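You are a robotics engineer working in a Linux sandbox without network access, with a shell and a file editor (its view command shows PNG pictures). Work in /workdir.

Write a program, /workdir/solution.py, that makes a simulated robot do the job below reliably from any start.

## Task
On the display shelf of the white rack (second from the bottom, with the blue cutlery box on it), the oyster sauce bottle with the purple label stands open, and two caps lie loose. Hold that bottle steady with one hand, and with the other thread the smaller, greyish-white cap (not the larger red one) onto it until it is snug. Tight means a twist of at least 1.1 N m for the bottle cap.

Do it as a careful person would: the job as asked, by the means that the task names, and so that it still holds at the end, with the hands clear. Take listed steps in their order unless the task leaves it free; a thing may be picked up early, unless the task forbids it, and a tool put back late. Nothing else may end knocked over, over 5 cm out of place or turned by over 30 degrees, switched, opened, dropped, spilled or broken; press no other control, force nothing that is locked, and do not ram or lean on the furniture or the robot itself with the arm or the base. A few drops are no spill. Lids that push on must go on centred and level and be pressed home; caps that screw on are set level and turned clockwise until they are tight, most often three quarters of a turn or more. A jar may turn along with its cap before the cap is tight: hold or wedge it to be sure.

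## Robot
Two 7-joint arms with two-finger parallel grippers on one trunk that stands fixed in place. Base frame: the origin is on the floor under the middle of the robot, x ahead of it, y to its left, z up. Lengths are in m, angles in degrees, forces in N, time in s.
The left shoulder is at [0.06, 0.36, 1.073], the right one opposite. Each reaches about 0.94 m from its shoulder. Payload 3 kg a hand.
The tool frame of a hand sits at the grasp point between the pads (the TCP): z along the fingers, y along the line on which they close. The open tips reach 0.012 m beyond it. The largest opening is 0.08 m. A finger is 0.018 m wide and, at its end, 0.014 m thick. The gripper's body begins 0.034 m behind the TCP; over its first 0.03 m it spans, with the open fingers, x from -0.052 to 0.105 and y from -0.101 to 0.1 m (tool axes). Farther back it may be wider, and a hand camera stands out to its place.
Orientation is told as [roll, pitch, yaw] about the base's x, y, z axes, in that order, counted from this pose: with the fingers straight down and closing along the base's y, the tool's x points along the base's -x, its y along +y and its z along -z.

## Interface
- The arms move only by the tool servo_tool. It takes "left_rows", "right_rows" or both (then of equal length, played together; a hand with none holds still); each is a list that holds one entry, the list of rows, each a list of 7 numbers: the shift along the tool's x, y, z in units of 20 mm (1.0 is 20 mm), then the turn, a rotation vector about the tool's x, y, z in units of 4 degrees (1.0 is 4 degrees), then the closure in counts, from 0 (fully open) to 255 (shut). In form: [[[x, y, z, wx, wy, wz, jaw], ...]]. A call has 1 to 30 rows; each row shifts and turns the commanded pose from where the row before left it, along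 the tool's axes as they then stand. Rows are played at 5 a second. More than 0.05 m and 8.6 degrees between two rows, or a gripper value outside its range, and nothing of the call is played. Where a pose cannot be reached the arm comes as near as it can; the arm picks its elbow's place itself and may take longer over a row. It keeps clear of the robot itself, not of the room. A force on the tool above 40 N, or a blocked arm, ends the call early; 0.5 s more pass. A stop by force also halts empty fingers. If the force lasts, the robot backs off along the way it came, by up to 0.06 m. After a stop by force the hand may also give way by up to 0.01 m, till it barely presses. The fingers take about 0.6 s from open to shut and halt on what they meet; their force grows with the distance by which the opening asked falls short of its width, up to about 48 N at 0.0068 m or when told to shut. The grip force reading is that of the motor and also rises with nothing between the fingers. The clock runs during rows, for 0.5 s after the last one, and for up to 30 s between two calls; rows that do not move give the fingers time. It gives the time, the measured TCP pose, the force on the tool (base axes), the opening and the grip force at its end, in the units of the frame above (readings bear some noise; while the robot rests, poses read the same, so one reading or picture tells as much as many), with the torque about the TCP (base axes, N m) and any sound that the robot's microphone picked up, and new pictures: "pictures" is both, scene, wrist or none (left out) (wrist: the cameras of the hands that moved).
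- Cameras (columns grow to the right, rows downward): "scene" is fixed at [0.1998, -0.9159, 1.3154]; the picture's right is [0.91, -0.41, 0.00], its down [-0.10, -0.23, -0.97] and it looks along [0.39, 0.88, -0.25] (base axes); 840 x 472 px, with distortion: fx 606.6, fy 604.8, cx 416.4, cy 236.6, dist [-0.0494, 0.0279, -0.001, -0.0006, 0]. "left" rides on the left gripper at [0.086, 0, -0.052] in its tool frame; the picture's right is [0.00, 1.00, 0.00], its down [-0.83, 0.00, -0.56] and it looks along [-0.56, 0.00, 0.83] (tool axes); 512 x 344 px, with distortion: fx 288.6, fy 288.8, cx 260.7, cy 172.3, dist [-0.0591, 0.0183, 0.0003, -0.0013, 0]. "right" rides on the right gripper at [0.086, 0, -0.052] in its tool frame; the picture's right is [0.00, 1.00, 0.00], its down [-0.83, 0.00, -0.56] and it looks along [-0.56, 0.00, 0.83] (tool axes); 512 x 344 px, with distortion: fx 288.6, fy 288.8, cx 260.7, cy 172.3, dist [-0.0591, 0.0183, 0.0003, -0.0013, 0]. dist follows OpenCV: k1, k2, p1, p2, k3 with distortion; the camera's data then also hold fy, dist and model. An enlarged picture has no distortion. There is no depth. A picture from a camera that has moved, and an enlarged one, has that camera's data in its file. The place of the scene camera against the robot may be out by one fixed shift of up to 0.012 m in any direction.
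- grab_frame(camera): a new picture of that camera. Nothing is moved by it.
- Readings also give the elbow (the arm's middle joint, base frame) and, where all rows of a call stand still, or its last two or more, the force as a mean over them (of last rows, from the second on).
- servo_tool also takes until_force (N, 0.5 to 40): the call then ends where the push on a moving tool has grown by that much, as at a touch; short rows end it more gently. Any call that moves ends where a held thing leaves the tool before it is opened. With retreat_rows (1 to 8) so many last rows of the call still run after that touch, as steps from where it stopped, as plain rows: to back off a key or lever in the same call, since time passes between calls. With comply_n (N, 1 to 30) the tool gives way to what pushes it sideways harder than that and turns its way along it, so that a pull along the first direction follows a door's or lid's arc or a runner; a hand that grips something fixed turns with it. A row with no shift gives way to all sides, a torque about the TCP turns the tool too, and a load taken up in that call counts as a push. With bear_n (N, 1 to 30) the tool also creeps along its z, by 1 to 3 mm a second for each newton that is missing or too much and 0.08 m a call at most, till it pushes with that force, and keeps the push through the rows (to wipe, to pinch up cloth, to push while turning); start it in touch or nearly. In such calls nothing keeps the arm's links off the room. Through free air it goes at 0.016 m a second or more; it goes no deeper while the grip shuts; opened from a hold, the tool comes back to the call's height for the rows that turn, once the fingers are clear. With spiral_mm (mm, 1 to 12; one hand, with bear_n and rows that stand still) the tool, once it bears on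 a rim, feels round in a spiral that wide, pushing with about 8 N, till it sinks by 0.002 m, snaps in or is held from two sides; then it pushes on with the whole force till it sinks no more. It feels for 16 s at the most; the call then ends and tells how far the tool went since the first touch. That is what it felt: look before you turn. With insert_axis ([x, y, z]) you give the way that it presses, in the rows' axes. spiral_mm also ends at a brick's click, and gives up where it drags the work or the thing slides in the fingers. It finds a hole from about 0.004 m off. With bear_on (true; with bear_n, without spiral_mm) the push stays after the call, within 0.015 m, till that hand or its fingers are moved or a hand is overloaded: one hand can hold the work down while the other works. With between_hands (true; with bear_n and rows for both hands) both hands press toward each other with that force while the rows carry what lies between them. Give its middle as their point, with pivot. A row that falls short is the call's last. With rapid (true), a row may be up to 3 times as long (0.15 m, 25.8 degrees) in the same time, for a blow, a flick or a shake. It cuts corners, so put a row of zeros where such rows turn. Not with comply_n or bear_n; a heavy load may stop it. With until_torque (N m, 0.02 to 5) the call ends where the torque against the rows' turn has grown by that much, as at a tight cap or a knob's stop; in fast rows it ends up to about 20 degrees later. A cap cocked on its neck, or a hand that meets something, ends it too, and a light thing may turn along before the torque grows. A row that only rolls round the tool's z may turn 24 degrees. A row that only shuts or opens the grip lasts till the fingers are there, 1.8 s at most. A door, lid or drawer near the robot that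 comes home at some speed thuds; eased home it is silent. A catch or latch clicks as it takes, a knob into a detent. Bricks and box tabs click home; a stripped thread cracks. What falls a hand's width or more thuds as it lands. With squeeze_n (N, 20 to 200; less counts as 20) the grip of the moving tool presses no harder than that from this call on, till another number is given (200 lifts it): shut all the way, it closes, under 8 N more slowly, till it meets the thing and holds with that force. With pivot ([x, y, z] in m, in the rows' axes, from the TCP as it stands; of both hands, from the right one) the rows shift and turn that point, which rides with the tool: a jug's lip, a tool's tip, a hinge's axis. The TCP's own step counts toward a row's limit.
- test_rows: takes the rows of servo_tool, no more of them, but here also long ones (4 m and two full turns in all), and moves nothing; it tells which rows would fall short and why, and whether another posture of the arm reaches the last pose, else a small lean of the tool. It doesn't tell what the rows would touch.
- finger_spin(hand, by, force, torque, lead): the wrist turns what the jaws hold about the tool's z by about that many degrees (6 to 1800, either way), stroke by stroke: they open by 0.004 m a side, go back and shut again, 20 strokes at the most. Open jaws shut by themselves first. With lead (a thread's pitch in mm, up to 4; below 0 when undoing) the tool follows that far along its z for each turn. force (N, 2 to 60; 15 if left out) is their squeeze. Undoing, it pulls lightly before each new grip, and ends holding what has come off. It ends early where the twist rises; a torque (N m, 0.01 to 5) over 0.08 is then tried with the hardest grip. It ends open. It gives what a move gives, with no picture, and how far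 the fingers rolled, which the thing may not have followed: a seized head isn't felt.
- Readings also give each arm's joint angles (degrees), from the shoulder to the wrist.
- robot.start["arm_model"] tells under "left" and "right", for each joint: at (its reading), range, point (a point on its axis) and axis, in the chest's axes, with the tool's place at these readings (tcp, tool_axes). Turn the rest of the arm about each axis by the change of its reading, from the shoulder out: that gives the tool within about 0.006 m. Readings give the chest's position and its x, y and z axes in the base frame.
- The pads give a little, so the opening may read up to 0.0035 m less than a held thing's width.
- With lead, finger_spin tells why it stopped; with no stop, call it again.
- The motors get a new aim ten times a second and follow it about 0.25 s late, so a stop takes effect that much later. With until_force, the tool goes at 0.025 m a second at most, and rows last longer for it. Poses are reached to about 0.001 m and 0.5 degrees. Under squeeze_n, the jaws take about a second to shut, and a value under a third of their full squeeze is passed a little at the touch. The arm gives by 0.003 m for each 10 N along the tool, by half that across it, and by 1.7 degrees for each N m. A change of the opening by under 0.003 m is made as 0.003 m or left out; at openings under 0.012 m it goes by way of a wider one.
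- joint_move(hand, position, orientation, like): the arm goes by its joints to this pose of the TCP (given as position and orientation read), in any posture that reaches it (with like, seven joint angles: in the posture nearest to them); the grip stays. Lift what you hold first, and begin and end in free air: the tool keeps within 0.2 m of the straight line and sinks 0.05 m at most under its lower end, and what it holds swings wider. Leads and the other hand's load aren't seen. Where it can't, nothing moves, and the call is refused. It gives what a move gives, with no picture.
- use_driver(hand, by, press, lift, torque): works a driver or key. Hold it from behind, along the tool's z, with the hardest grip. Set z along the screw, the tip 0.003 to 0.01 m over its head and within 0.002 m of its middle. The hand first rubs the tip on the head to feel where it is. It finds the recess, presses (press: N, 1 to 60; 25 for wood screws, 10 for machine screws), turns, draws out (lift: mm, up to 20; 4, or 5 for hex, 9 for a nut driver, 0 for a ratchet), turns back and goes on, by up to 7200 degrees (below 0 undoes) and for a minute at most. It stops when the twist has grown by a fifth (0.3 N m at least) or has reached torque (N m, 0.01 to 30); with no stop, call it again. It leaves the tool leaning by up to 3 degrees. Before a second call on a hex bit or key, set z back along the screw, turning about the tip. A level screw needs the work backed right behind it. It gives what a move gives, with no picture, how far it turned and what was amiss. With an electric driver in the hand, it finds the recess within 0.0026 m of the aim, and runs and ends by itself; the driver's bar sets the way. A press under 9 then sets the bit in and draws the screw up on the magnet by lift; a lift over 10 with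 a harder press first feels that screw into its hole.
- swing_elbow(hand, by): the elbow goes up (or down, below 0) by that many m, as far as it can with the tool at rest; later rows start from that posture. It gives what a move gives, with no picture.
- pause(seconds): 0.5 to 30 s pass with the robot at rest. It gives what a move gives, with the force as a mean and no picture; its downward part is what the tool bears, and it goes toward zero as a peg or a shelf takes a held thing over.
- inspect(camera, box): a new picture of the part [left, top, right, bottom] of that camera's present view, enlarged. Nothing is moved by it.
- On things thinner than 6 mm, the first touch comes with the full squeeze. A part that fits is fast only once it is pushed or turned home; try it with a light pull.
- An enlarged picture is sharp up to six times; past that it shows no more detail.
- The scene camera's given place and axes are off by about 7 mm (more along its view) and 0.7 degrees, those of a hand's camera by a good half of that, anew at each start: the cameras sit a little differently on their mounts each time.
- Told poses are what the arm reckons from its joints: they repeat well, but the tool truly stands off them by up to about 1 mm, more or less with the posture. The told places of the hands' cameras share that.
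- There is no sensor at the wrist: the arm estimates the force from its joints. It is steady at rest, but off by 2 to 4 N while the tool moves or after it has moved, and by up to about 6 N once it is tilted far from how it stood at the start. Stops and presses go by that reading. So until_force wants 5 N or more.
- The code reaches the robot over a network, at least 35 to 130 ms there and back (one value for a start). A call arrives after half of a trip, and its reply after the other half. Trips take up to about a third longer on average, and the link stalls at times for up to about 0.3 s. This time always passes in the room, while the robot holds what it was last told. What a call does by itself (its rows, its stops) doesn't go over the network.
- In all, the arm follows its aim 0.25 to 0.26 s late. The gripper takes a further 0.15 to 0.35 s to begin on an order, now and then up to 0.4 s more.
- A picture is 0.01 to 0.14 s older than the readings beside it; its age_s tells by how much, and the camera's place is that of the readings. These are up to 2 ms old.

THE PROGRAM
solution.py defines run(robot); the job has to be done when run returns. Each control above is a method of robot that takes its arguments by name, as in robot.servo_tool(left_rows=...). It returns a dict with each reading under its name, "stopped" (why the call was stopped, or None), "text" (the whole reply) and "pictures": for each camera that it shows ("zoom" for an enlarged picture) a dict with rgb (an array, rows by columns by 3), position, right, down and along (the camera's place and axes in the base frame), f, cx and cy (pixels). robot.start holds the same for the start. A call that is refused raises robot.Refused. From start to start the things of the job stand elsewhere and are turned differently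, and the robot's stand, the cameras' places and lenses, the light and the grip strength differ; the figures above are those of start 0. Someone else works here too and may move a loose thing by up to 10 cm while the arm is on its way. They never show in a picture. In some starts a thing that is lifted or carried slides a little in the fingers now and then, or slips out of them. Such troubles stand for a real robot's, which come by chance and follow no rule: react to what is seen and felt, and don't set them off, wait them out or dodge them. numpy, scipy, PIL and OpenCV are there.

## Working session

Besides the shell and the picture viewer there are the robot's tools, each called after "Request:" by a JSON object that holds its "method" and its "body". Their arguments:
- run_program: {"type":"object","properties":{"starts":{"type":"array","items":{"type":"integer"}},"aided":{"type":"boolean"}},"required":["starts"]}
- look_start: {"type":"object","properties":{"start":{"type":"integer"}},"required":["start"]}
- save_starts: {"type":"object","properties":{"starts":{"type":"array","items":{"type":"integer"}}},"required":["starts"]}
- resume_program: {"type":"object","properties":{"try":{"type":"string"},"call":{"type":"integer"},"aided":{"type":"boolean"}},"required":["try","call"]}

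Start 0 reads:
clock: 0.0
left_position: [0.4643, 0.2616, 1.1174]
left_orientation: [0.0, 0.0, -0.1]
left_contact_force: [0.0, 0.0, 0.0]
left_torque: [0.0, 0.0, 0.0]
left_finger_gap: 0.0799
left_grip_force: 0.1
left_joint angles: [5.1, -25.2, 7.6, 137.3, 3.5, 67.7, 10.6]
left_elbow: [-0.001, 0.355, 1.3941]
right_position: [0.5795, -0.1928, 1.1967]
right_orientation: [0.0, 0.0, 0.0]
right_contact_force: [0.0, 0.0, 0.0]
right_torque: [0.0, 0.0, 0.0]
right_finger_gap: 0.0799
right_grip_force: 0.1
right_joint angles: [12.5, -3.1, 5.2, 103.7, 0.3, 79.4, 17.7]
right_elbow: [0.1217, -0.3389, 1.3929]
chest position: [0.0, -0.0001, 1.0731]
chest axes: [[1.0, -0.0002, 0.0], [0.0002, 1.0, 0.0], [0.0, 0.0, 1.0]]
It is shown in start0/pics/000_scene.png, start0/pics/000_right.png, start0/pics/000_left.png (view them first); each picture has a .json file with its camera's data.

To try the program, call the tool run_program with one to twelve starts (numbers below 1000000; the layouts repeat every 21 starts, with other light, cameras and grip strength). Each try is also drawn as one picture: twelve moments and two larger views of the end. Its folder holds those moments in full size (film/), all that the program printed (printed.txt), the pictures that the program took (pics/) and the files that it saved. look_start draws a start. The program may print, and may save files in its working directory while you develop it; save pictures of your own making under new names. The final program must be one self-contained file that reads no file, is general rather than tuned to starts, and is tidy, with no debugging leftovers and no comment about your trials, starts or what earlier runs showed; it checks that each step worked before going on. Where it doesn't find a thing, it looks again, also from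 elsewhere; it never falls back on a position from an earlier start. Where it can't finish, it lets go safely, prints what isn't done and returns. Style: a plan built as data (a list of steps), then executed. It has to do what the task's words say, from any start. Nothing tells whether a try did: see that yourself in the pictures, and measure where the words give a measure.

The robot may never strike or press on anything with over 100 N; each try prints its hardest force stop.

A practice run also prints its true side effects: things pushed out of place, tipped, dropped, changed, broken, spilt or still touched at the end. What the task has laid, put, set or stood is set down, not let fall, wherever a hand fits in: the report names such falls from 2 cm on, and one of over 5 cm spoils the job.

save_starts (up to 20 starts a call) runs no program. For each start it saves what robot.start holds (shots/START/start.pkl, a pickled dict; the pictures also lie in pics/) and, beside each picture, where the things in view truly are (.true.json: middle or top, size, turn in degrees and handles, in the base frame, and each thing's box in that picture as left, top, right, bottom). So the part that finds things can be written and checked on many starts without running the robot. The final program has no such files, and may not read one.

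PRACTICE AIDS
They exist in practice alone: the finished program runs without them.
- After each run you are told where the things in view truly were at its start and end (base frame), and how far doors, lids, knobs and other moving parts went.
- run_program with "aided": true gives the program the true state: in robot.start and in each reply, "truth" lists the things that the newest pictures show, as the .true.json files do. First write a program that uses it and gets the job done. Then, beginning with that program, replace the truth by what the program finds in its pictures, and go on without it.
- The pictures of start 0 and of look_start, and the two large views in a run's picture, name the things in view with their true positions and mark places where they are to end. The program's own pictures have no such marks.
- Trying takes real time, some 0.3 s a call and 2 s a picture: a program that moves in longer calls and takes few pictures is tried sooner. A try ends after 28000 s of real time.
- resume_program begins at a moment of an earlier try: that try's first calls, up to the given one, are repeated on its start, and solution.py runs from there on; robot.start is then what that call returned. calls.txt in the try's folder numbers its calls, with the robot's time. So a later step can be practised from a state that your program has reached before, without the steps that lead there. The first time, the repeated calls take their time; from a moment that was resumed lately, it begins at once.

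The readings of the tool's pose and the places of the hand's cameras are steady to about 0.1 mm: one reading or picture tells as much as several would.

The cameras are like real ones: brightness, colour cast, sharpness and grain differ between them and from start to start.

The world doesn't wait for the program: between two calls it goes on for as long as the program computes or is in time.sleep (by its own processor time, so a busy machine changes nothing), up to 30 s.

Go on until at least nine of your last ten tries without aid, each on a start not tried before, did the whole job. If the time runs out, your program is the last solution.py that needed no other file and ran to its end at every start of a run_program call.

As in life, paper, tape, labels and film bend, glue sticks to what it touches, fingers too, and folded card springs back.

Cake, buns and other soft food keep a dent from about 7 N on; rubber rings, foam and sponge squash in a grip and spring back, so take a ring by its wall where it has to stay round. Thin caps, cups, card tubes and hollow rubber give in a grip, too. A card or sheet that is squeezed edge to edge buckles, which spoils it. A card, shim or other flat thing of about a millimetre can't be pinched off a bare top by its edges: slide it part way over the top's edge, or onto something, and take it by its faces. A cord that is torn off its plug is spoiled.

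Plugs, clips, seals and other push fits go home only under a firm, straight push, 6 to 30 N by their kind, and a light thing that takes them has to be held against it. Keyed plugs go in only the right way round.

```bash
cd /workdir; ls -laR . | head -50; cat start0/pics/*.json; nproc; free -g; python3 -c "import cv2, numpy, scipy; print(cv2.__version__, numpy.__version__, scipy.__version__)"
```

```text
.:
total 16
drwxr-xr-x  4 agent agent 4096 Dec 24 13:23 .
drwxr-xr-x 22 root  root  4096 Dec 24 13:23 ..
drwxr-xr-x  2 agent agent 4096 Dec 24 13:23 pics
drwxr-xr-x  3 agent agent 4096 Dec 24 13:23 start0

./pics:
total 8
drwxr-xr-x 2 agent agent 4096 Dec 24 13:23 .
drwxr-xr-x 4 agent agent 4096 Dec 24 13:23 ..

./start0:
total 12
drwxr-xr-x 3 agent agent 4096 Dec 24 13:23 .
drwxr-xr-x 4 agent agent 4096 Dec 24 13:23 ..
drwxr-xr-x 2 agent agent 4096 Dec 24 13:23 pics

./start0/pics:
total 1008
drwxr-xr-x 2 agent agent   4096 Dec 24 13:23 .
drwxr-xr-x 3 agent agent   4096 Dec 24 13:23 ..
-rw-r--r-- 1 agent agent    272 Jan  1  1970 000_left.json
-rw-r--r-- 1 agent agent 206099 Jan  1  1970 000_left.png
-rw-r--r-- 1 agent agent    274 Jan  1  1970 000_right.json
-rw-r--r-- 1 agent agent 254263 Jan  1  1970 000_right.png
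-rw-r--r-- 1 agent agent    277 Jan  1  1970 000_scene.json
-rw-r--r-- 1 agent agent 540970 Jan  1  1970 000_scene.png
{"position": [0.3769, 0.2619, 1.169], "right": [0.0011, 1.0, 0.0002], "down": [0.826, -0.0011, 0.5636], "along": [0.5636, -0.0004, -0.826], "f": 288.6, "cx": 260.7, "cy": 172.3, "fy": 288.8, "dist": [-0.0591, 0.0183, 0.0003, -0.0013, 0], "model": "radial", "age_s": 0.045}{"position": [0.494, -0.1928, 1.2492], "right": [0.0005, 1.0, 0.0006], "down": [0.8261, -0.0008, 0.5636], "along": [0.5636, 0.0002, -0.8261], "f": 288.6, "cx": 260.7, "cy": 172.3, "fy": 288.8, "dist": [-0.0591, 0.0183, 0.0003, -0.0013, 0], "model": "radial", "age_s": 0.031}{"position": [0.1998, -0.9159, 1.3154], "right": [0.9138, -0.4062, 0.0], "down": [-0.1013, -0.228, -0.9684], "along": [0.3934, 0.8849, -0.2495], "f": 606.6, "cx": 416.4, "cy": 236.6, "fy": 604.8, "dist": [-0.0494, 0.0279, -0.001, -0.0006, 0], "model": "radial", "age_s": 0.024}2
               total        used        free      shared  buff/cache   available
Mem:               3           0           3           0           0           3
Swap:              0           0           0
4.12.0 2.3.5 1.16.1
```

View /workdir/start0/pics/000_scene.png

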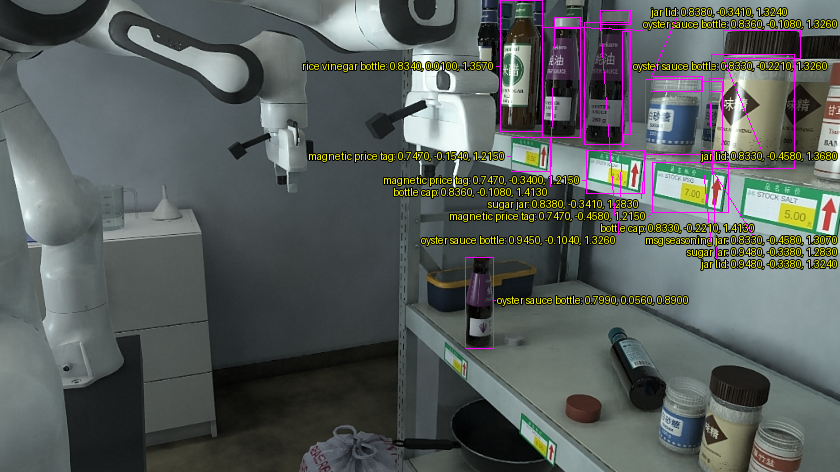

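View /workdir/start0/pics/000_right.png

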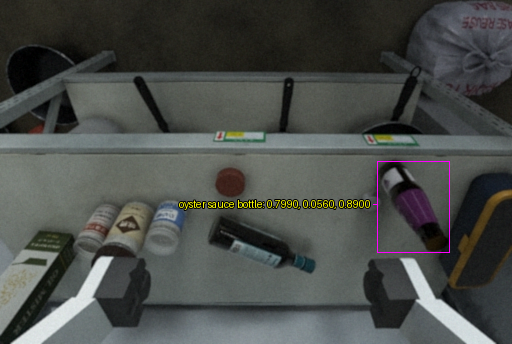

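View /workdir/start0/pics/000_left.png

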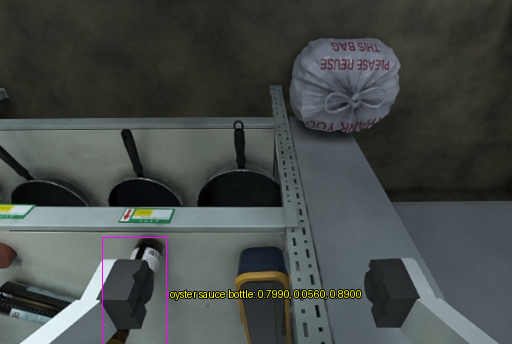

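Request:
{"method": "save_starts", "body": {"starts": [0,1,2,3,4,5,6,7,8,9,10,11,12,13,14,15,16,17,18,19]}}

```text
shots/0: start.pkl, pics/000_scene.true.json, pics/000_right.true.json, pics/000_left.true.json
shots/1: start.pkl, pics/000_scene.true.json, pics/000_right.true.json, pics/000_left.true.json
shots/2: start.pkl, pics/000_scene.true.json, pics/000_right.true.json, pics/000_left.true.json
shots/3: start.pkl, pics/000_scene.true.json, pics/000_right.true.json, pics/000_left.true.json
shots/4: start.pkl, pics/000_scene.true.json, pics/000_right.true.json, pics/000_left.true.json
shots/5: start.pkl, pics/000_scene.true.json, pics/000_right.true.json, pics/000_left.true.json
shots/6: start.pkl, pics/000_scene.true.json, pics/000_right.true.json, pics/000_left.true.json
shots/7: start.pkl, pics/000_scene.true.json, pics/000_right.true.json, pics/000_left.true.json
shots/8: start.pkl, pics/000_scene.true.json, pics/000_right.true.json, pics/000_left.true.json
shots/9: start.pkl, pics/000_scene.true.json, pics/000_right.true.json, pics/000_left.true.json
shots/10: start.pkl, pics/000_scene.true.json, pics/000_right.true.json, pics/000_left.true.json
shots/11: start.pkl, pics/000_scene.true.json, pics/000_right.true.json, pics/000_left.true.json
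shots/12: start.pkl, pics/000_scene.true.json, pics/000_right.true.json, pics/000_left.true.json
shots/13: start.pkl, pics/000_scene.true.json, pics/000_right.true.json, pics/000_left.true.json
shots/14: start.pkl, pics/000_scene.true.json, pics/000_right.true.json, pics/000_left.true.json
shots/15: start.pkl, pics/000_scene.true.json, pics/000_right.true.json, pics/000_left.true.json
shots/16: start.pkl, pics/000_scene.true.json, pics/000_right.true.json, pics/000_left.true.json
shots/17: start.pkl, pics/000_scene.true.json, pics/000_right.true.json, pics/000_left.true.json
shots/18: start.pkl, pics/000_scene.true.json, pics/000_right.true.json, pics/000_left.true.json
shots/19: start.pkl, pics/000_scene.true.json, pics/000_right.true.json, pics/000_left.true.json
```

```bash
cd /workdir; ls shots/0 shots/0/pics; cat shots/0/pics/000_scene.true.json; echo; cat shots/0/pics/000_right.true.json; echo; cat shots/0/pics/000_left.true.json; python3 -c "
import pickle
s=pickle.load(open('shots/0/start.pkl','rb'))
for k,v in s.items():
    if k=='pictures':
        for c,p in v.items(): print(c,{a:(b.shape if hasattr(b,'shape') else b) for a,b in p.items()})
    else: print(k,repr(v))
"
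```

```text
shots/0:
pics
start.pkl

shots/0/pics:
000_left.json
000_left.png
000_left.true.json
000_right.json
000_right.png
000_right.true.json
000_scene.json
000_scene.png
000_scene.true.json
{"time_s": 0.0, "things": [{"name": "oyster sauce bottle", "centre": [0.799, 0.056, 0.89], "size": [0.056, 0.054, 0.181], "yaw": 28.0, "tilt": 0, "foot_top_z": [0.8, 0.981], "box": [465, 257, 493, 348]}, {"name": "magnetic price tag", "centre": [0.747, -0.154, 1.215], "size": [0.097, 0.04, 0.002], "yaw": -90.0, "tilt": 90, "foot_top_z": [1.194, 1.236], "box": [511, 137, 550, 171]}, {"name": "magnetic price tag", "centre": [0.747, -0.34, 1.215], "size": [0.097, 0.04, 0.002], "yaw": -90.0, "tilt": 90, "foot_top_z": [1.195, 1.235], "box": [586, 150, 644, 193]}, {"name": "oyster sauce bottle", "centre": [0.833, -0.221, 1.326], "size": [0.056, 0.054, 0.181], "yaw": -89.0, "tilt": 0, "foot_top_z": [1.236, 1.417], "box": [584, 22, 629, 144]}, {"name": "oyster sauce bottle", "centre": [0.836, -0.108, 1.326], "size": [0.056, 0.054, 0.181], "yaw": -100.0, "tilt": 0, "foot_top_z": [1.236, 1.417], "box": [542, 27, 580, 137]}, {"name": "sugar jar", "centre": [0.838, -0.341, 1.283], "size": [0.06, 0.06, 0.094], "yaw": -88.0, "tilt": 0, "foot_top_z": [1.236, 1.329], "box": [645, 79, 701, 154]}, {"name": "magnetic price tag", "centre": [0.747, -0.458, 1.215], "size": [0.097, 0.04, 0.002], "yaw": -90.0, "tilt": 90, "foot_top_z": [1.195, 1.235], "box": [652, 162, 728, 212]}, {"name": "jar lid", "centre": [0.838, -0.341, 1.324], "size": [0.058, 0.058, 0.017], "yaw": -88.0, "tilt": 0, "foot_top_z": [1.316, 1.333], "box": [651, 76, 702, 91]}, {"name": "bottle cap", "centre": [0.833, -0.221, 1.413], "size": [0.038, 0.038, 0.014], "yaw": -89.0, "tilt": 0, "foot_top_z": [1.406, 1.42], "box": [600, 10,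 630, 24]}, {"name": "bottle cap", "centre": [0.836, -0.108, 1.413], "size": [0.038, 0.038, 0.014], "yaw": -100.0, "tilt": 0, "foot_top_z": [1.406, 1.42], "box": [554, 17, 580, 28]}, {"name": "rice vinegar bottle", "centre": [0.834, 0.01, 1.357], "size": [0.064, 0.064, 0.243], "yaw": -77.0, "tilt": 0, "foot_top_z": [1.236, 1.479], "box": [500, 0, 542, 131]}, {"name": "msg seasoning jar", "centre": [0.833, -0.458, 1.307], "size": [0.067, 0.067, 0.142], "yaw": -85.0, "tilt": 0, "foot_top_z": [1.236, 1.377], "box": [711, 54, 794, 168]}, {"name": "oyster sauce bottle", "centre": [0.945, -0.104, 1.326], "size": [0.056, 0.054, 0.181], "yaw": -90.0, "tilt": 0, "foot_top_z": [1.236, 1.417], "box": [622, 31, 630, 134]}, {"name": "sugar jar", "centre": [0.948, -0.338, 1.283], "size": [0.06, 0.06, 0.094], "yaw": -90.0, "tilt": 0, "foot_top_z": [1.236, 1.329], "box": [701, 81, 722, 150]}, {"name": "jar lid", "centre": [0.833, -0.458, 1.368], "size": [0.07, 0.07, 0.025], "yaw": -85.0, "tilt": 0, "foot_top_z": [1.356, 1.381], "box": [723, 30, 800, 58]}, {"name": "jar lid", "centre": [0.948, -0.338, 1.324], "size": [0.058, 0.058, 0.017], "yaw": -90.0, "tilt": 0, "foot_top_z": [1.316, 1.333], "box": [709, 78, 723, 91]}]}
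{"time_s": 0.0, "things": [{"name": "oyster sauce bottle", "centre": [0.799, 0.056, 0.89], "size": [0.056, 0.054, 0.181], "yaw": 28.0, "tilt": 0, "foot_top_z": [0.8, 0.981], "box": [377, 161, 449, 252]}, {"name": "magnetic price tag", "centre": [0.747, -0.154, 1.215], "size": [0.097, 0.04, 0.002], "yaw": -90.0, "tilt": 90, "foot_top_z": [1.194, 1.236]}, {"name": "magnetic price tag", "centre": [0.747, -0.34, 1.215], "size": [0.097, 0.04, 0.002], "yaw": -90.0, "tilt": 90, "foot_top_z": [1.195, 1.235]}, {"name": "oyster sauce bottle", "centre": [0.833, -0.221, 1.326], "size": [0.056, 0.054, 0.181], "yaw": -89.0, "tilt": 0, "foot_top_z": [1.236, 1.417]}, {"name": "oyster sauce bottle", "centre": [0.836, -0.108, 1.326], "size": [0.056, 0.054, 0.181], "yaw": -100.0, "tilt": 0, "foot_top_z": [1.236, 1.417]}, {"name": "sugar jar", "centre": [0.838, -0.341, 1.283], "size": [0.06, 0.06, 0.094], "yaw": -88.0, "tilt": 0, "foot_top_z": [1.236, 1.329]}, {"name": "magnetic price tag", "centre": [0.747, -0.458, 1.215], "size": [0.097, 0.04, 0.002], "yaw": -90.0, "tilt": 90, "foot_top_z": [1.195, 1.235]}, {"name": "jar lid", "centre": [0.838, -0.341, 1.324], "size": [0.058, 0.058, 0.017], "yaw": -88.0, "tilt": 0, "foot_top_z": [1.316, 1.333]}, {"name": "bottle cap", "centre": [0.833, -0.221, 1.413], "size": [0.038, 0.038, 0.014], "yaw": -89.0, "tilt": 0, "foot_top_z": [1.406, 1.42]}, {"name": "bottle cap", "centre": [0.836, -0.108, 1.413], "size": [0.038, 0.038, 0.014], "yaw": -100.0, "tilt": 0, "foot_top_z": [1.406, 1.42]}, {"name": "rice vinegar bottle", "centre": [0.834, 0.01, 1.357], "size": [0.064, 0.064, 0.243], "yaw": -77.0, "tilt": 0, "foot_top_z": [1.236, 1.479]}, {"name": "msg seasoning jar", "centre": [0.833, -0.458, 1.307], "size": [0.067, 0.067, 0.142], "yaw": -85.0, "tilt":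 0, "foot_top_z": [1.236, 1.377]}, {"name": "oyster sauce bottle", "centre": [0.945, -0.104, 1.326], "size": [0.056, 0.054, 0.181], "yaw": -90.0, "tilt": 0, "foot_top_z": [1.236, 1.417]}, {"name": "sugar jar", "centre": [0.948, -0.338, 1.283], "size": [0.06, 0.06, 0.094], "yaw": -90.0, "tilt": 0, "foot_top_z": [1.236, 1.329]}, {"name": "jar lid", "centre": [0.833, -0.458, 1.368], "size": [0.07, 0.07, 0.025], "yaw": -85.0, "tilt": 0, "foot_top_z": [1.356, 1.381]}, {"name": "jar lid", "centre": [0.948, -0.338, 1.324], "size": [0.058, 0.058, 0.017], "yaw": -90.0, "tilt": 0, "foot_top_z": [1.316, 1.333]}]}
{"time_s": 0.0, "things": [{"name": "oyster sauce bottle", "centre": [0.799, 0.056, 0.89], "size": [0.056, 0.054, 0.181], "yaw": 28.0, "tilt": 0, "foot_top_z": [0.8, 0.981], "box": [102, 237, 166, 350]}, {"name": "magnetic price tag", "centre": [0.747, -0.154, 1.215], "size": [0.097, 0.04, 0.002], "yaw": -90.0, "tilt": 90, "foot_top_z": [1.194, 1.236]}, {"name": "magnetic price tag", "centre": [0.747, -0.34, 1.215], "size": [0.097, 0.04, 0.002], "yaw": -90.0, "tilt": 90, "foot_top_z": [1.195, 1.235]}, {"name": "oyster sauce bottle", "centre": [0.833, -0.221, 1.326], "size": [0.056, 0.054, 0.181], "yaw": -89.0, "tilt": 0, "foot_top_z": [1.236, 1.417]}, {"name": "oyster sauce bottle", "centre": [0.836, -0.108, 1.326], "size": [0.056, 0.054, 0.181], "yaw": -100.0, "tilt": 0, "foot_top_z": [1.236, 1.417]}, {"name": "sugar jar", "centre": [0.838, -0.341, 1.283], "size": [0.06, 0.06, 0.094], "yaw": -88.0, "tilt": 0, "foot_top_z": [1.236, 1.329]}, {"name": "magnetic price tag", "centre": [0.747, -0.458, 1.215], "size": [0.097, 0.04, 0.002], "yaw": -90.0, "tilt": 90, "foot_top_z": [1.195, 1.235]}, {"name": "jar lid", "centre": [0.838, -0.341, 1.324], "size": [0.058, 0.058, 0.017],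 "yaw": -88.0, "tilt": 0, "foot_top_z": [1.316, 1.333]}, {"name": "bottle cap", "centre": [0.833, -0.221, 1.413], "size": [0.038, 0.038, 0.014], "yaw": -89.0, "tilt": 0, "foot_top_z": [1.406, 1.42]}, {"name": "bottle cap", "centre": [0.836, -0.108, 1.413], "size": [0.038, 0.038, 0.014], "yaw": -100.0, "tilt": 0, "foot_top_z": [1.406, 1.42]}, {"name": "rice vinegar bottle", "centre": [0.834, 0.01, 1.357], "size": [0.064, 0.064, 0.243], "yaw": -77.0, "tilt": 0, "foot_top_z": [1.236, 1.479]}, {"name": "msg seasoning jar", "centre": [0.833, -0.458, 1.307], "size": [0.067, 0.067, 0.142], "yaw": -85.0, "tilt": 0, "foot_top_z": [1.236, 1.377]}, {"name": "oyster sauce bottle", "centre": [0.945, -0.104, 1.326], "size": [0.056, 0.054, 0.181], "yaw": -90.0, "tilt": 0, "foot_top_z": [1.236, 1.417]}, {"name": "sugar jar", "centre": [0.948, -0.338, 1.283], "size": [0.06, 0.06, 0.094], "yaw": -90.0, "tilt": 0, "foot_top_z": [1.236, 1.329]}, {"name": "jar lid", "centre": [0.833, -0.458, 1.368], "size": [0.07, 0.07, 0.025], "yaw": -85.0, "tilt": 0, "foot_top_z": [1.356, 1.381]}, {"name": "jar lid", "centre": [0.948, -0.338, 1.324], "size": [0.058, 0.058, 0.017], "yaw": -90.0, "tilt": 0, "foot_top_z": [1.316, 1.333]}]}stopped None
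text 'clock: 0.0\nleft_position: [0.4643, 0.2616, 1.1174]\nleft_orientation: [0.0, 0.0, -0.1]\nleft_contact_force: [0.0, 0.0, 0.0]\nleft_torque: [0.0, 0.0, 0.0]\nleft_finger_gap: 0.0799\nleft_grip_force: 0.1\nleft_joint angles: [5.1, -25.2, 7.6, 137.3, 3.5, 67.7, 10.6]\nleft_elbow: [-0.001, 0.355, 1.3941]\nright_position: [0.5795, -0.1928, 1.1967]\nright_orientation: [0.0, 0.0, 0.0]\nright_contact_force: [0.0, 0.0, 0.0]\nright_torque: [0.0, 0.0, 0.0]\nright_finger_gap: 0.0799\nright_grip_force: 0.1\nright_joint angles: [12.5, -3.1, 5.2, 103.7, 0.3, 79.4, 17.7]\nright_elbow: [0.1217, -0.3389, 1.3929]\nchest position: [0.0, -0.0001, 1.0731]\nchest axes: [[1.0, -0.0002, 0.0], [0.0002, 1.0, 0.0], [0.0, 0.0, 1.0]]'
clock 0.0
left_position [0.4643, 0.2616, 1.1174]
left_orientation [0.0, 0.0, -0.1]
left_contact_force [0.0, 0.0, 0.0]
left_torque [0.0, 0.0, 0.0]
left_finger_gap 0.0799
left_grip_force 0.1
left_joint angles [5.1, -25.2, 7.6, 137.3, 3.5, 67.7, 10.6]
left_elbow [-0.001, 0.355, 1.3941]
right_position [0.5795, -0.1928, 1.1967]
right_orientation [0.0, 0.0, 0.0]
right_contact_force [0.0, 0.0, 0.0]
right_torque [0.0, 0.0, 0.0]
right_finger_gap 0.0799
right_grip_force 0.1
right_joint angles [12.5, -3.1, 5.2, 103.7, 0.3, 79.4, 17.7]
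right_elbow [0.1217, -0.3389, 1.3929]
chest position [0.0, -0.0001, 1.0731]
chest axes [[1.0, -0.0002, 0.0], [0.0002, 1.0, 0.0], [0.0, 0.0, 1.0]]
scene {'position': (3,), 'right': (3,), 'down': (3,), 'along': (3,), 'f': 606.6, 'cx': 416.4, 'cy': 236.6, 'fy': 604.8, 'dist': (5,), 'model': 'radial', 'age_s': 0.024, 'rgb': (472, 840, 3)}
right {'position': (3,), 'right': (3,), 'down': (3,), 'along': (3,), 'f': 288.6, 'cx': 260.7, 'cy': 172.3, 'fy': 288.8, 'dist': (5,), 'model': 'radial', 'age_s': 0.031, 'rgb': (344, 512, 3)}
left {'position': (3,), 'right': (3,), 'down': (3,), 'along': (3,), 'f': 288.6, 'cx': 260.7, 'cy': 172.3, 'fy': 288.8, 'dist': (5,), 'model': 'radial', 'age_s': 0.045, 'rgb': (344, 512, 3)}
arm_model {'left': {'at': [5.1, -25.19, 7.6, 137.29, 3.47, 67.72, 10.63], 'range': [[-164.0, 164.0], [-99.0, 99.0], [-164.0, 164.0], [6.0, 174.0], [-164.0, 164.0], [-33.0, 179.0], [-209.0, 119.0]], 'point': [[0.06, 0.36, 0.0], [0.06, 0.36, 0.0], [-0.074, 0.372, 0.286], [-0.0012, 0.3545, 0.3208], [0.3778, 0.2781, 0.2515], [0.3778, 0.2781, 0.2515], [0.4643, 0.2618, 0.1445]], 'axis': [[0.0, 0.0, -1.0], [0.0889, 0.996, 0.0], [0.4239, -0.0378, -0.9049], [0.2073, 0.9767, 0.0563], [-0.9095, 0.1712, 0.3788], [0.1851, 0.9827, 0.0002], [-0.0003, -0.0001, 1.0]], 'slides': [False, False, False, False, False, False, False], 'tcp': [0.4643, 0.2618, 0.0445], 'tool_axes': [[-1.0, 0.0007, -0.0003], [0.0007, 1.0, 0.0001], [0.0003, 0.0001, -1.0]]}, 'right': {'at': [12.54, -3.12, 5.17, 103.69, 0.28, 79.4, 17.66], 'range': [[-164.0, 164.0], [-99.0, 99.0], [-164.0, 164.0], [6.0, 174.0], [-164.0, 164.0], [-33.0, 179.0], [-209.0, 119.0]], 'point': [[0.06, -0.36, 0.0], [0.06, -0.36, 0.0], [0.0432, -0.3637, 0.3155], [0.1217, -0.3387, 0.32], [0.4957, -0.2193, 0.3305], [0.4957, -0.2193, 0.3305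], [0.5796, -0.1926, 0.2236]], 'axis': [[0.0, 0.0, 1.0], [-0.2171, 0.9761, 0.0], [-0.0531, -0.0118, 0.9985], [-0.304, 0.9527, -0.0049], [0.9367, 0.298, -0.1837], [-0.3031, 0.9529, -0.0001], [0.0003, 0.0, -1.0]], 'slides': [False, False, False, False, False, False, False], 'tcp': [0.5796, -0.1926, 0.1236], 'tool_axes': [[-1.0, 0.0002, -0.0003], [0.0002, 1.0, 0.0], [0.0003, 0.0, -1.0]]}}
```

Request:
{"method": "save_starts", "body": {"starts": [20]}}

```text
shots/20: start.pkl, pics/000_scene.true.json, pics/000_right.true.json, pics/000_left.true.json
```

```bash
cd /workdir; mkdir -p dev; cat > dev/mont.py <<'E'
import pickle, numpy as np, json
from PIL import Image
for g in range(0,21,4):
    W=Image.new('RGB',(1680,944))
    for i,s in enumerate(range(g,min(g+4,21))):
        st=pickle.load(open(f'shots/{s}/start.pkl','rb'))
        W.paste(Image.fromarray(st['pictures']['scene']['rgb']),((i%2)*840,(i//2)*472))
    W.save(f'dev/scene_{g}.png')
for s in range(21):
    st=pickle.load(open(f'shots/{s}/start.pkl','rb'))
    print(s, st['left_position'],st['left_orientation'],st['right_position'],st['right_orientation'],st['chest position'],st['pictures']['scene']['position'],st['pictures']['scene']['along'])
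    seen=set()
    for c in ['scene','left','right']:
        for t in json.load(open(f'shots/{s}/pics/000_{c}.true.json'))['things']:
            if t['centre'][2]<1.15 and str(t['centre']) not in seen:
                seen.add(str(t['centre'])); print('    ',t['name'],t['centre'],t['size'],t['yaw'],t['tilt'],t['foot_top_z'])
E
python3 dev/mont.py
```

```text
0 [0.4643, 0.2616, 1.1174] [0.0, 0.0, -0.1] [0.5795, -0.1928, 1.1967] [0.0, 0.0, 0.0] [0.0, -0.0001, 1.0731] [ 0.1998 -0.9159  1.3154] [ 0.3934  0.8849 -0.2495]
     oyster sauce bottle [0.799, 0.056, 0.89] [0.056, 0.054, 0.181] 28.0 0 [0.8, 0.981]
1 [0.4249, 0.2349, 1.1883] [0.0, 0.0, 0.1] [0.4615, -0.1498, 1.1867] [0.0, 0.0, 0.0] [-0.0001, -0.0, 1.073] [0.1333 0.5694 1.2169] [ 0.5967 -0.7679 -0.2329]
     oyster sauce bottle [0.801, 0.036, 0.89] [0.056, 0.054, 0.181] 138.0 0 [0.8, 0.981]
     jar lid [0.62, -0.25, 0.81] [0.056, 0.056, 0.021] -90.0 0 [0.8, 0.821]
2 [0.3346, -0.0332, 1.1373] [0.0, 0.0, 0.0] [0.3316, -0.4612, 1.1687] [0.0, 0.0, 0.0] [0.0001, -0.0001, 1.073] [0.6456 0.3599 1.2289] [-0.3398 -0.9102 -0.2368]
     oyster sauce bottle [0.456, -0.51, 0.89] [0.056, 0.054, 0.181] -31.0 0 [0.8, 0.981]
     jar lid [0.368, -0.65, 0.81] [0.056, 0.056, 0.021] -135.0 0 [0.8, 0.821]
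3 [0.5053, 0.2207, 1.1395] [0.0, 0.1, 0.0] [0.5566, -0.2316, 1.1248] [0.1, 0.0, -0.1] [-0.0001, 0.0, 1.073] [ 0.147  -0.4823  1.1706] [ 0.6884  0.701  -0.1861]
     oyster sauce bottle [0.896, -0.035, 0.89] [0.056, 0.054, 0.181] 60.0 0 [0.8, 0.981]
     magnetic price tag [0.697, -0.098, 0.772] [0.097, 0.04, 0.002] -90.0 90 [0.751, 0.793]
     jar lid [0.77, -0.4, 0.81] [0.056, 0.056, 0.021] -90.0 0 [0.8, 0.821]
     magnetic price tag [0.697, -0.382, 0.762] [0.097, 0.04, 0.002] -90.0 90 [0.741, 0.783]
     bottle cap [0.82, -0.12, 0.807] [0.038, 0.038, 0.014] -90.0 0 [0.8, 0.814]
4 [0.5511, 0.1264, 1.2203] [-0.1, 0.0, 0.1] [0.4824, -0.3224, 1.1866] [0.0, -0.1, 0.1] [-0.0001, 0.0, 1.0729] [ 0.2875 -0.7238  1.214 ] [ 0.433   0.8737 -0.2218]
     oyster sauce bottle [0.696, -0.163, 0.89] [0.056, 0.054, 0.181] -74.0 0 [0.8, 0.981]
5 [0.4711, 0.1172, 1.2095] [-0.1, -0.1, 0.0] [0.5606, -0.2481, 1.1697] [0.0, 0.1, 0.0] [0.0001, -0.0, 1.0729] [0.1808 0.4809 1.1684] [ 0.6317 -0.763  -0.1367]
     oyster sauce bottle [0.859, -0.056, 0.89] [0.056, 0.054, 0.181] 44.0 0 [0.8, 0.981]
6 [0.406, 0.266, 1.2137] [0.0, 0.0, 0.0] [0.3761, -0.1652, 1.2064] [0.2, 0.0, -0.1] [0.0001, -0.0, 1.0731] [0.1152 0.6479 1.2545] [ 0.4333 -0.8549 -0.2853]
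     oyster sauce bottle [0.516, 0.001, 0.89] [0.056, 0.054, 0.181] 158.0 0 [0.8, 0.981]
7 [0.5633, 0.2449, 1.1131] [0.0, 0.1, 0.1] [0.5537, -0.3352, 1.2198] [0.0, 0.0, 0.0] [0.0001, -0.0001, 1.0729] [-0.0184 -0.9035  1.3217] [ 0.5807  0.7742 -0.2516]
     oyster sauce bottle [0.784, -0.048, 0.89] [0.056, 0.054, 0.181] -159.0 0 [0.8, 0.981]
8 [0.4214, 0.2405, 1.1658] [0.0, 0.0, 0.0] [0.5401, -0.1828, 1.2022] [0.0, 0.0, 0.1] [0.0, 0.0001, 1.073] [ 0.2259 -0.6048  1.1677] [ 0.4966  0.8569 -0.1384]
     oyster sauce bottle [0.954, 0.135, 0.89] [0.056, 0.054, 0.181] -125.0 0 [0.8, 0.981]
9 [0.5079, -0.0771, 1.198] [0.1, 0.1, 0.0] [0.3539, -0.3714, 1.1418] [-0.1, 0.1, 0.0] [-0.0001, 0.0, 1.073] [1.1824 0.8304 1.8028] [-0.3524 -0.7697 -0.5323]
     oyster sauce bottle [0.868, -0.533, 0.89] [0.056, 0.054, 0.181] 93.0 0 [0.8, 0.981]
10 [0.4475, 0.1884, 1.2051] [0.0, 0.0, 0.0] [0.388, -0.1346, 1.1686] [0.0, 0.0, 0.0] [0.0002, -0.0001, 1.073] [0.0169 1.1864 1.7518] [ 0.3753 -0.7969 -0.4733]
     oyster sauce bottle [0.819, 0.035, 0.89] [0.056, 0.054, 0.181] -105.0 0 [0.8, 0.981]
11 [0.5829, 0.2991, 1.1445] [-0.1, -0.1, -0.1] [0.5461, -0.2473, 1.2168] [0.0, 0.0, 0.0] [0.0, 0.0, 1.0731] [ 0.2512 -0.536   1.3577] [ 0.5196  0.7564 -0.3973]
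     oyster sauce bottle [0.858, 0.086, 0.89] [0.056, 0.054, 0.181] 126.0 0 [0.8, 0.981]Traceback (most recent call last):
  File "/workdir/dev/mont.py", line 16, in <module>
    seen.add(str(t['centre'])); print('    ',t['name'],t['centre'],t['size'],t['yaw'],t['tilt'],t['foot_top_z'])
                                                                   ~^^^^^^^^
KeyError: 'size'
```

```bash
cd /workdir; sed -i "s/t\['size'\],t\['yaw'\],t\['tilt'\],t\['foot_top_z'\]/{k:v for k,v in t.items() if k not in ('name','centre','box')}/" dev/mont.py; python3 dev/mont.py | tail -n +28
```

```text
     oyster sauce bottle [0.819, 0.035, 0.89] {'size': [0.056, 0.054, 0.181], 'yaw': -105.0, 'tilt': 0, 'foot_top_z': [0.8, 0.981]}
11 [0.5829, 0.2991, 1.1445] [-0.1, -0.1, -0.1] [0.5461, -0.2473, 1.2168] [0.0, 0.0, 0.0] [0.0, 0.0, 1.0731] [ 0.2512 -0.536   1.3577] [ 0.5196  0.7564 -0.3973]
     oyster sauce bottle [0.858, 0.086, 0.89] {'size': [0.056, 0.054, 0.181], 'yaw': 126.0, 'tilt': 0, 'foot_top_z': [0.8, 0.981]}
     display cutlery box lid [0.886, 0.225, 0.868] {'handles': [[0.89, 0.175, 0.856]], 'moves': 'turns', 'axis': [-1.0, -0.08, 0.0], 'pivot': [0.882, 0.273, 0.863], 'now': -0.0, 'shut_open': [0.0, 110.0]}
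12 [0.4256, 0.2334, 1.2013] [-0.1, -0.1, 0.1] [0.4463, -0.1903, 1.1927] [0.0, 0.1, -0.1] [0.0001, 0.0002, 1.0732] [ 0.3259 -0.6354  1.2544] [ 0.3155  0.8934 -0.3198]
     oyster sauce bottle [0.779, 0.097, 0.89] {'size': [0.056, 0.054, 0.181], 'yaw': 92.0, 'tilt': 0, 'foot_top_z': [0.8, 0.981]}
     jar lid [0.57, -0.3, 0.81] {'size': [0.056, 0.056, 0.021], 'yaw': -90.0, 'tilt': 0, 'foot_top_z': [0.8, 0.821]}
     display cutlery box lid [0.686, 0.225, 0.868] {'handles': [[0.69, 0.175, 0.856]], 'moves': 'turns', 'axis': [-1.0, -0.08, 0.0], 'pivot': [0.682, 0.273, 0.863], 'now': -0.0, 'shut_open': [0.0, 110.0]}
     jar lid [0.65, -0.426, 0.888] {'size': [0.058, 0.058, 0.017], 'yaw': -92.0, 'tilt': 0, 'foot_top_z': [0.88, 0.897]}
13 [0.4845, -0.0283, 1.1211] [0.0, 0.0, 0.0] [0.2953, -0.3846, 1.1177] [0.0, 0.0, 0.0] [0.0001, -0.0, 1.0732] [-0.12   -0.6593  1.2443] [ 0.8428  0.4343 -0.3179]
     oyster sauce bottle [0.632, -0.472, 0.89] {'size': [0.056, 0.054, 0.181], 'yaw': 68.0, 'tilt': 0, 'foot_top_z': [0.8, 0.981]}
     magnetic price tag [0.53, -0.456, 0.772] {'size': [0.097, 0.04, 0.002], 'yaw': -135.0, 'tilt': 90, 'foot_top_z': [0.751, 0.793]}
     magnetic price tag [0.329, -0.657, 0.762] {'size': [0.097, 0.04, 0.002], 'yaw': -135.0, 'tilt': 90, 'foot_top_z': [0.741, 0.783]}
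14 [0.385, 0.1421, 1.203] [0.0, 0.1, 0.0] [0.3482, -0.6652, 1.1373] [0.0, 0.0, 0.0] [-0.0001, 0.0001, 1.073] [-0.0553 -0.8818  1.2499] [ 0.6578  0.7317 -0.1784]
     oyster sauce bottle [0.819, -0.136, 0.89] {'size': [0.056, 0.054, 0.181], 'yaw': 176.0, 'tilt': 0, 'foot_top_z': [0.8, 0.981]}
15 [0.3915, 0.1229, 1.1597] [0.0, 0.0, 0.0] [0.3762, -0.164, 1.2158] [0.0, -0.2, 0.1] [0.0, -0.0002, 1.073] [ 0.1444 -0.5879  1.1881] [ 0.5839  0.7884 -0.1938]
     oyster sauce bottle [0.792, -0.066, 0.89] {'size': [0.056, 0.054, 0.181], 'yaw': -53.0, 'tilt': 0, 'foot_top_z': [0.8, 0.981]}
16 [0.467, 0.1305, 1.2035] [0.0, 0.0, 0.1] [0.4237, -0.2364, 1.1937] [0.1, 0.0, 0.0] [-0.0001, 0.0001, 1.0731] [ 0.1967 -0.5817  1.3368] [ 0.5395  0.7184 -0.4391]
     oyster sauce bottle [0.802, -0.007, 0.89] {'size': [0.056, 0.054, 0.181], 'yaw': 155.0, 'tilt': 0, 'foot_top_z': [0.8, 0.981]}
     display cutlery box lid [0.736, 0.175, 0.868] {'handles': [[0.74, 0.125, 0.856]], 'moves': 'turns', 'axis': [-1.0, -0.08, 0.0], 'pivot': [0.732, 0.223, 0.863], 'now': -0.0, 'shut_open': [0.0, 110.0]}
     jar lid [0.62, -0.35, 0.81] {'size': [0.056, 0.056, 0.021], 'yaw': -90.0, 'tilt': 0, 'foot_top_z': [0.8, 0.821]}
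17 [0.4697, 0.1208, 1.113] [0.0, 0.0, -0.1] [0.4507, -0.1793, 1.1531] [0.0, 0.0, 0.1] [0.0002, 0.0, 1.073] [0.2849 0.6064 1.2076] [ 0.3036 -0.9191 -0.2513]
     oyster sauce bottle [0.571, -0.085, 0.89] {'size': [0.056, 0.054, 0.181], 'yaw': 177.0, 'tilt': 0, 'foot_top_z': [0.8, 0.981]}
     magnetic price tag [0.547, 0.052, 0.772] {'size': [0.097, 0.04, 0.002], 'yaw': -90.0, 'tilt': 90, 'foot_top_z': [0.751, 0.793]}
     bottle cap [0.67, 0.03, 0.807] {'size': [0.038, 0.038, 0.014], 'yaw': -90.0, 'tilt': 0, 'foot_top_z': [0.8, 0.814]}
     jar lid [0.62, -0.25, 0.81] {'size': [0.056, 0.056, 0.021], 'yaw': -90.0, 'tilt': 0, 'foot_top_z': [0.8, 0.821]}
     display cutlery box lid [0.736, 0.275, 0.868] {'handles': [[0.74, 0.225, 0.856]], 'moves': 'turns', 'axis': [-1.0, -0.08, 0.0], 'pivot': [0.732, 0.323, 0.863], 'now': -0.0, 'shut_open': [0.0, 110.0]}
     magnetic price tag [0.547, -0.232, 0.762] {'size': [0.097, 0.04, 0.002], 'yaw': -90.0, 'tilt': 90, 'foot_top_z': [0.741, 0.783]}
18 [0.4299, 0.2237, 1.1232] [0.1, -0.5, 0.1] [0.4351, -0.2143, 1.1662] [0.0, 0.0, 0.0] [0.0001, 0.0, 1.0728] [ 0.8585 -0.6965  1.1988] [-0.3226  0.9093 -0.2629]
     oyster sauce bottle [0.872, -0.081, 0.89] {'size': [0.056, 0.054, 0.181], 'yaw': -180.0, 'tilt': 0, 'foot_top_z': [0.8, 0.981]}
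     jar lid [0.658, -0.299, 0.932] {'size': [0.07, 0.07, 0.025], 'yaw': -104.0, 'tilt': 0, 'foot_top_z': [0.92, 0.945]}
     jar lid [0.65, -0.226, 0.888] {'size': [0.058, 0.058, 0.017], 'yaw': -92.0, 'tilt': 0, 'foot_top_z': [0.88, 0.897]}
     magnetic price tag [0.497, 0.202, 0.772] {'size': [0.097, 0.04, 0.002], 'yaw': -90.0, 'tilt': 90, 'foot_top_z': [0.751, 0.793]}
     bottle cap [0.62, 0.18, 0.807] {'size': [0.038, 0.038, 0.014], 'yaw': -90.0, 'tilt': 0, 'foot_top_z': [0.8, 0.814]}
     msg seasoning jar [0.658, -0.299, 0.871] {'size': [0.067, 0.067, 0.142], 'yaw': -104.0, 'tilt': 0, 'foot_top_z': [0.8, 0.941]}
     jar lid [0.57, -0.1, 0.81] {'size': [0.056, 0.056, 0.021], 'yaw': -90.0, 'tilt': 0, 'foot_top_z': [0.8, 0.821]}
     sugar jar [0.65, -0.226, 0.847] {'size': [0.06, 0.06, 0.094], 'yaw': -92.0, 'tilt': 0, 'foot_top_z': [0.8, 0.893]}
     display cutlery box lid [0.686, 0.425, 0.868] {'handles': [[0.69, 0.375, 0.856]], 'moves': 'turns', 'axis': [-1.0, -0.08, 0.0], 'pivot': [0.682, 0.473, 0.863], 'now': -0.0, 'shut_open': [0.0, 110.0]}
     bamboo salt jar [0.661, -0.365, 0.854] {'size': [0.054, 0.054, 0.108], 'yaw': -104.0, 'tilt': 0, 'foot_top_z': [0.8, 0.907]}
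     magnetic price tag [0.497, -0.082, 0.762] {'size': [0.097, 0.04, 0.002], 'yaw': -90.0, 'tilt': 90, 'foot_top_z': [0.741, 0.783]}
     cutlery box [0.686, 0.426, 0.831] {'size': [0.092, 0.28, 0.062], 'yaw': -86.0, 'tilt': 0, 'foot_top_z': [0.8, 0.862]}
19 [0.4703, 0.1168, 1.1328] [0.0, 0.0, -0.1] [0.4536, -0.3029, 1.1125] [0.1, 0.1, 0.1] [-0.0003, 0.0, 1.0731] [ 0.2486 -0.6715  1.2457] [ 0.5469  0.78   -0.3041]
     oyster sauce bottle [0.934, -0.132, 0.89] {'size': [0.056, 0.054, 0.181], 'yaw': 59.0, 'tilt': 0, 'foot_top_z': [0.8, 0.981]}
     jar lid [0.62, -0.35, 0.81] {'size': [0.056, 0.056, 0.021], 'yaw': -90.0, 'tilt': 0, 'foot_top_z': [0.8, 0.821]}
     magnetic price tag [0.547, -0.332, 0.762] {'size': [0.097, 0.04, 0.002], 'yaw': -90.0, 'tilt': 90, 'foot_top_z': [0.741, 0.783]}
20 [0.462, 0.1478, 1.1365] [0.0, 0.0, 0.0] [0.5212, -0.186, 1.1512] [0.0, 0.0, 0.0] [0.0002, -0.0, 1.073] [0.0689 0.6959 1.542 ] [ 0.5588 -0.705  -0.4367]
     oyster sauce bottle [0.738, -0.029, 0.89] {'size': [0.056, 0.054, 0.181], 'yaw': -27.0, 'tilt': 0, 'foot_top_z': [0.8, 0.981]}
     jar lid [0.77, -0.3, 0.81] {'size': [0.056, 0.056, 0.021], 'yaw': -90.0, 'tilt': 0, 'foot_top_z': [0.8, 0.821]}
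```

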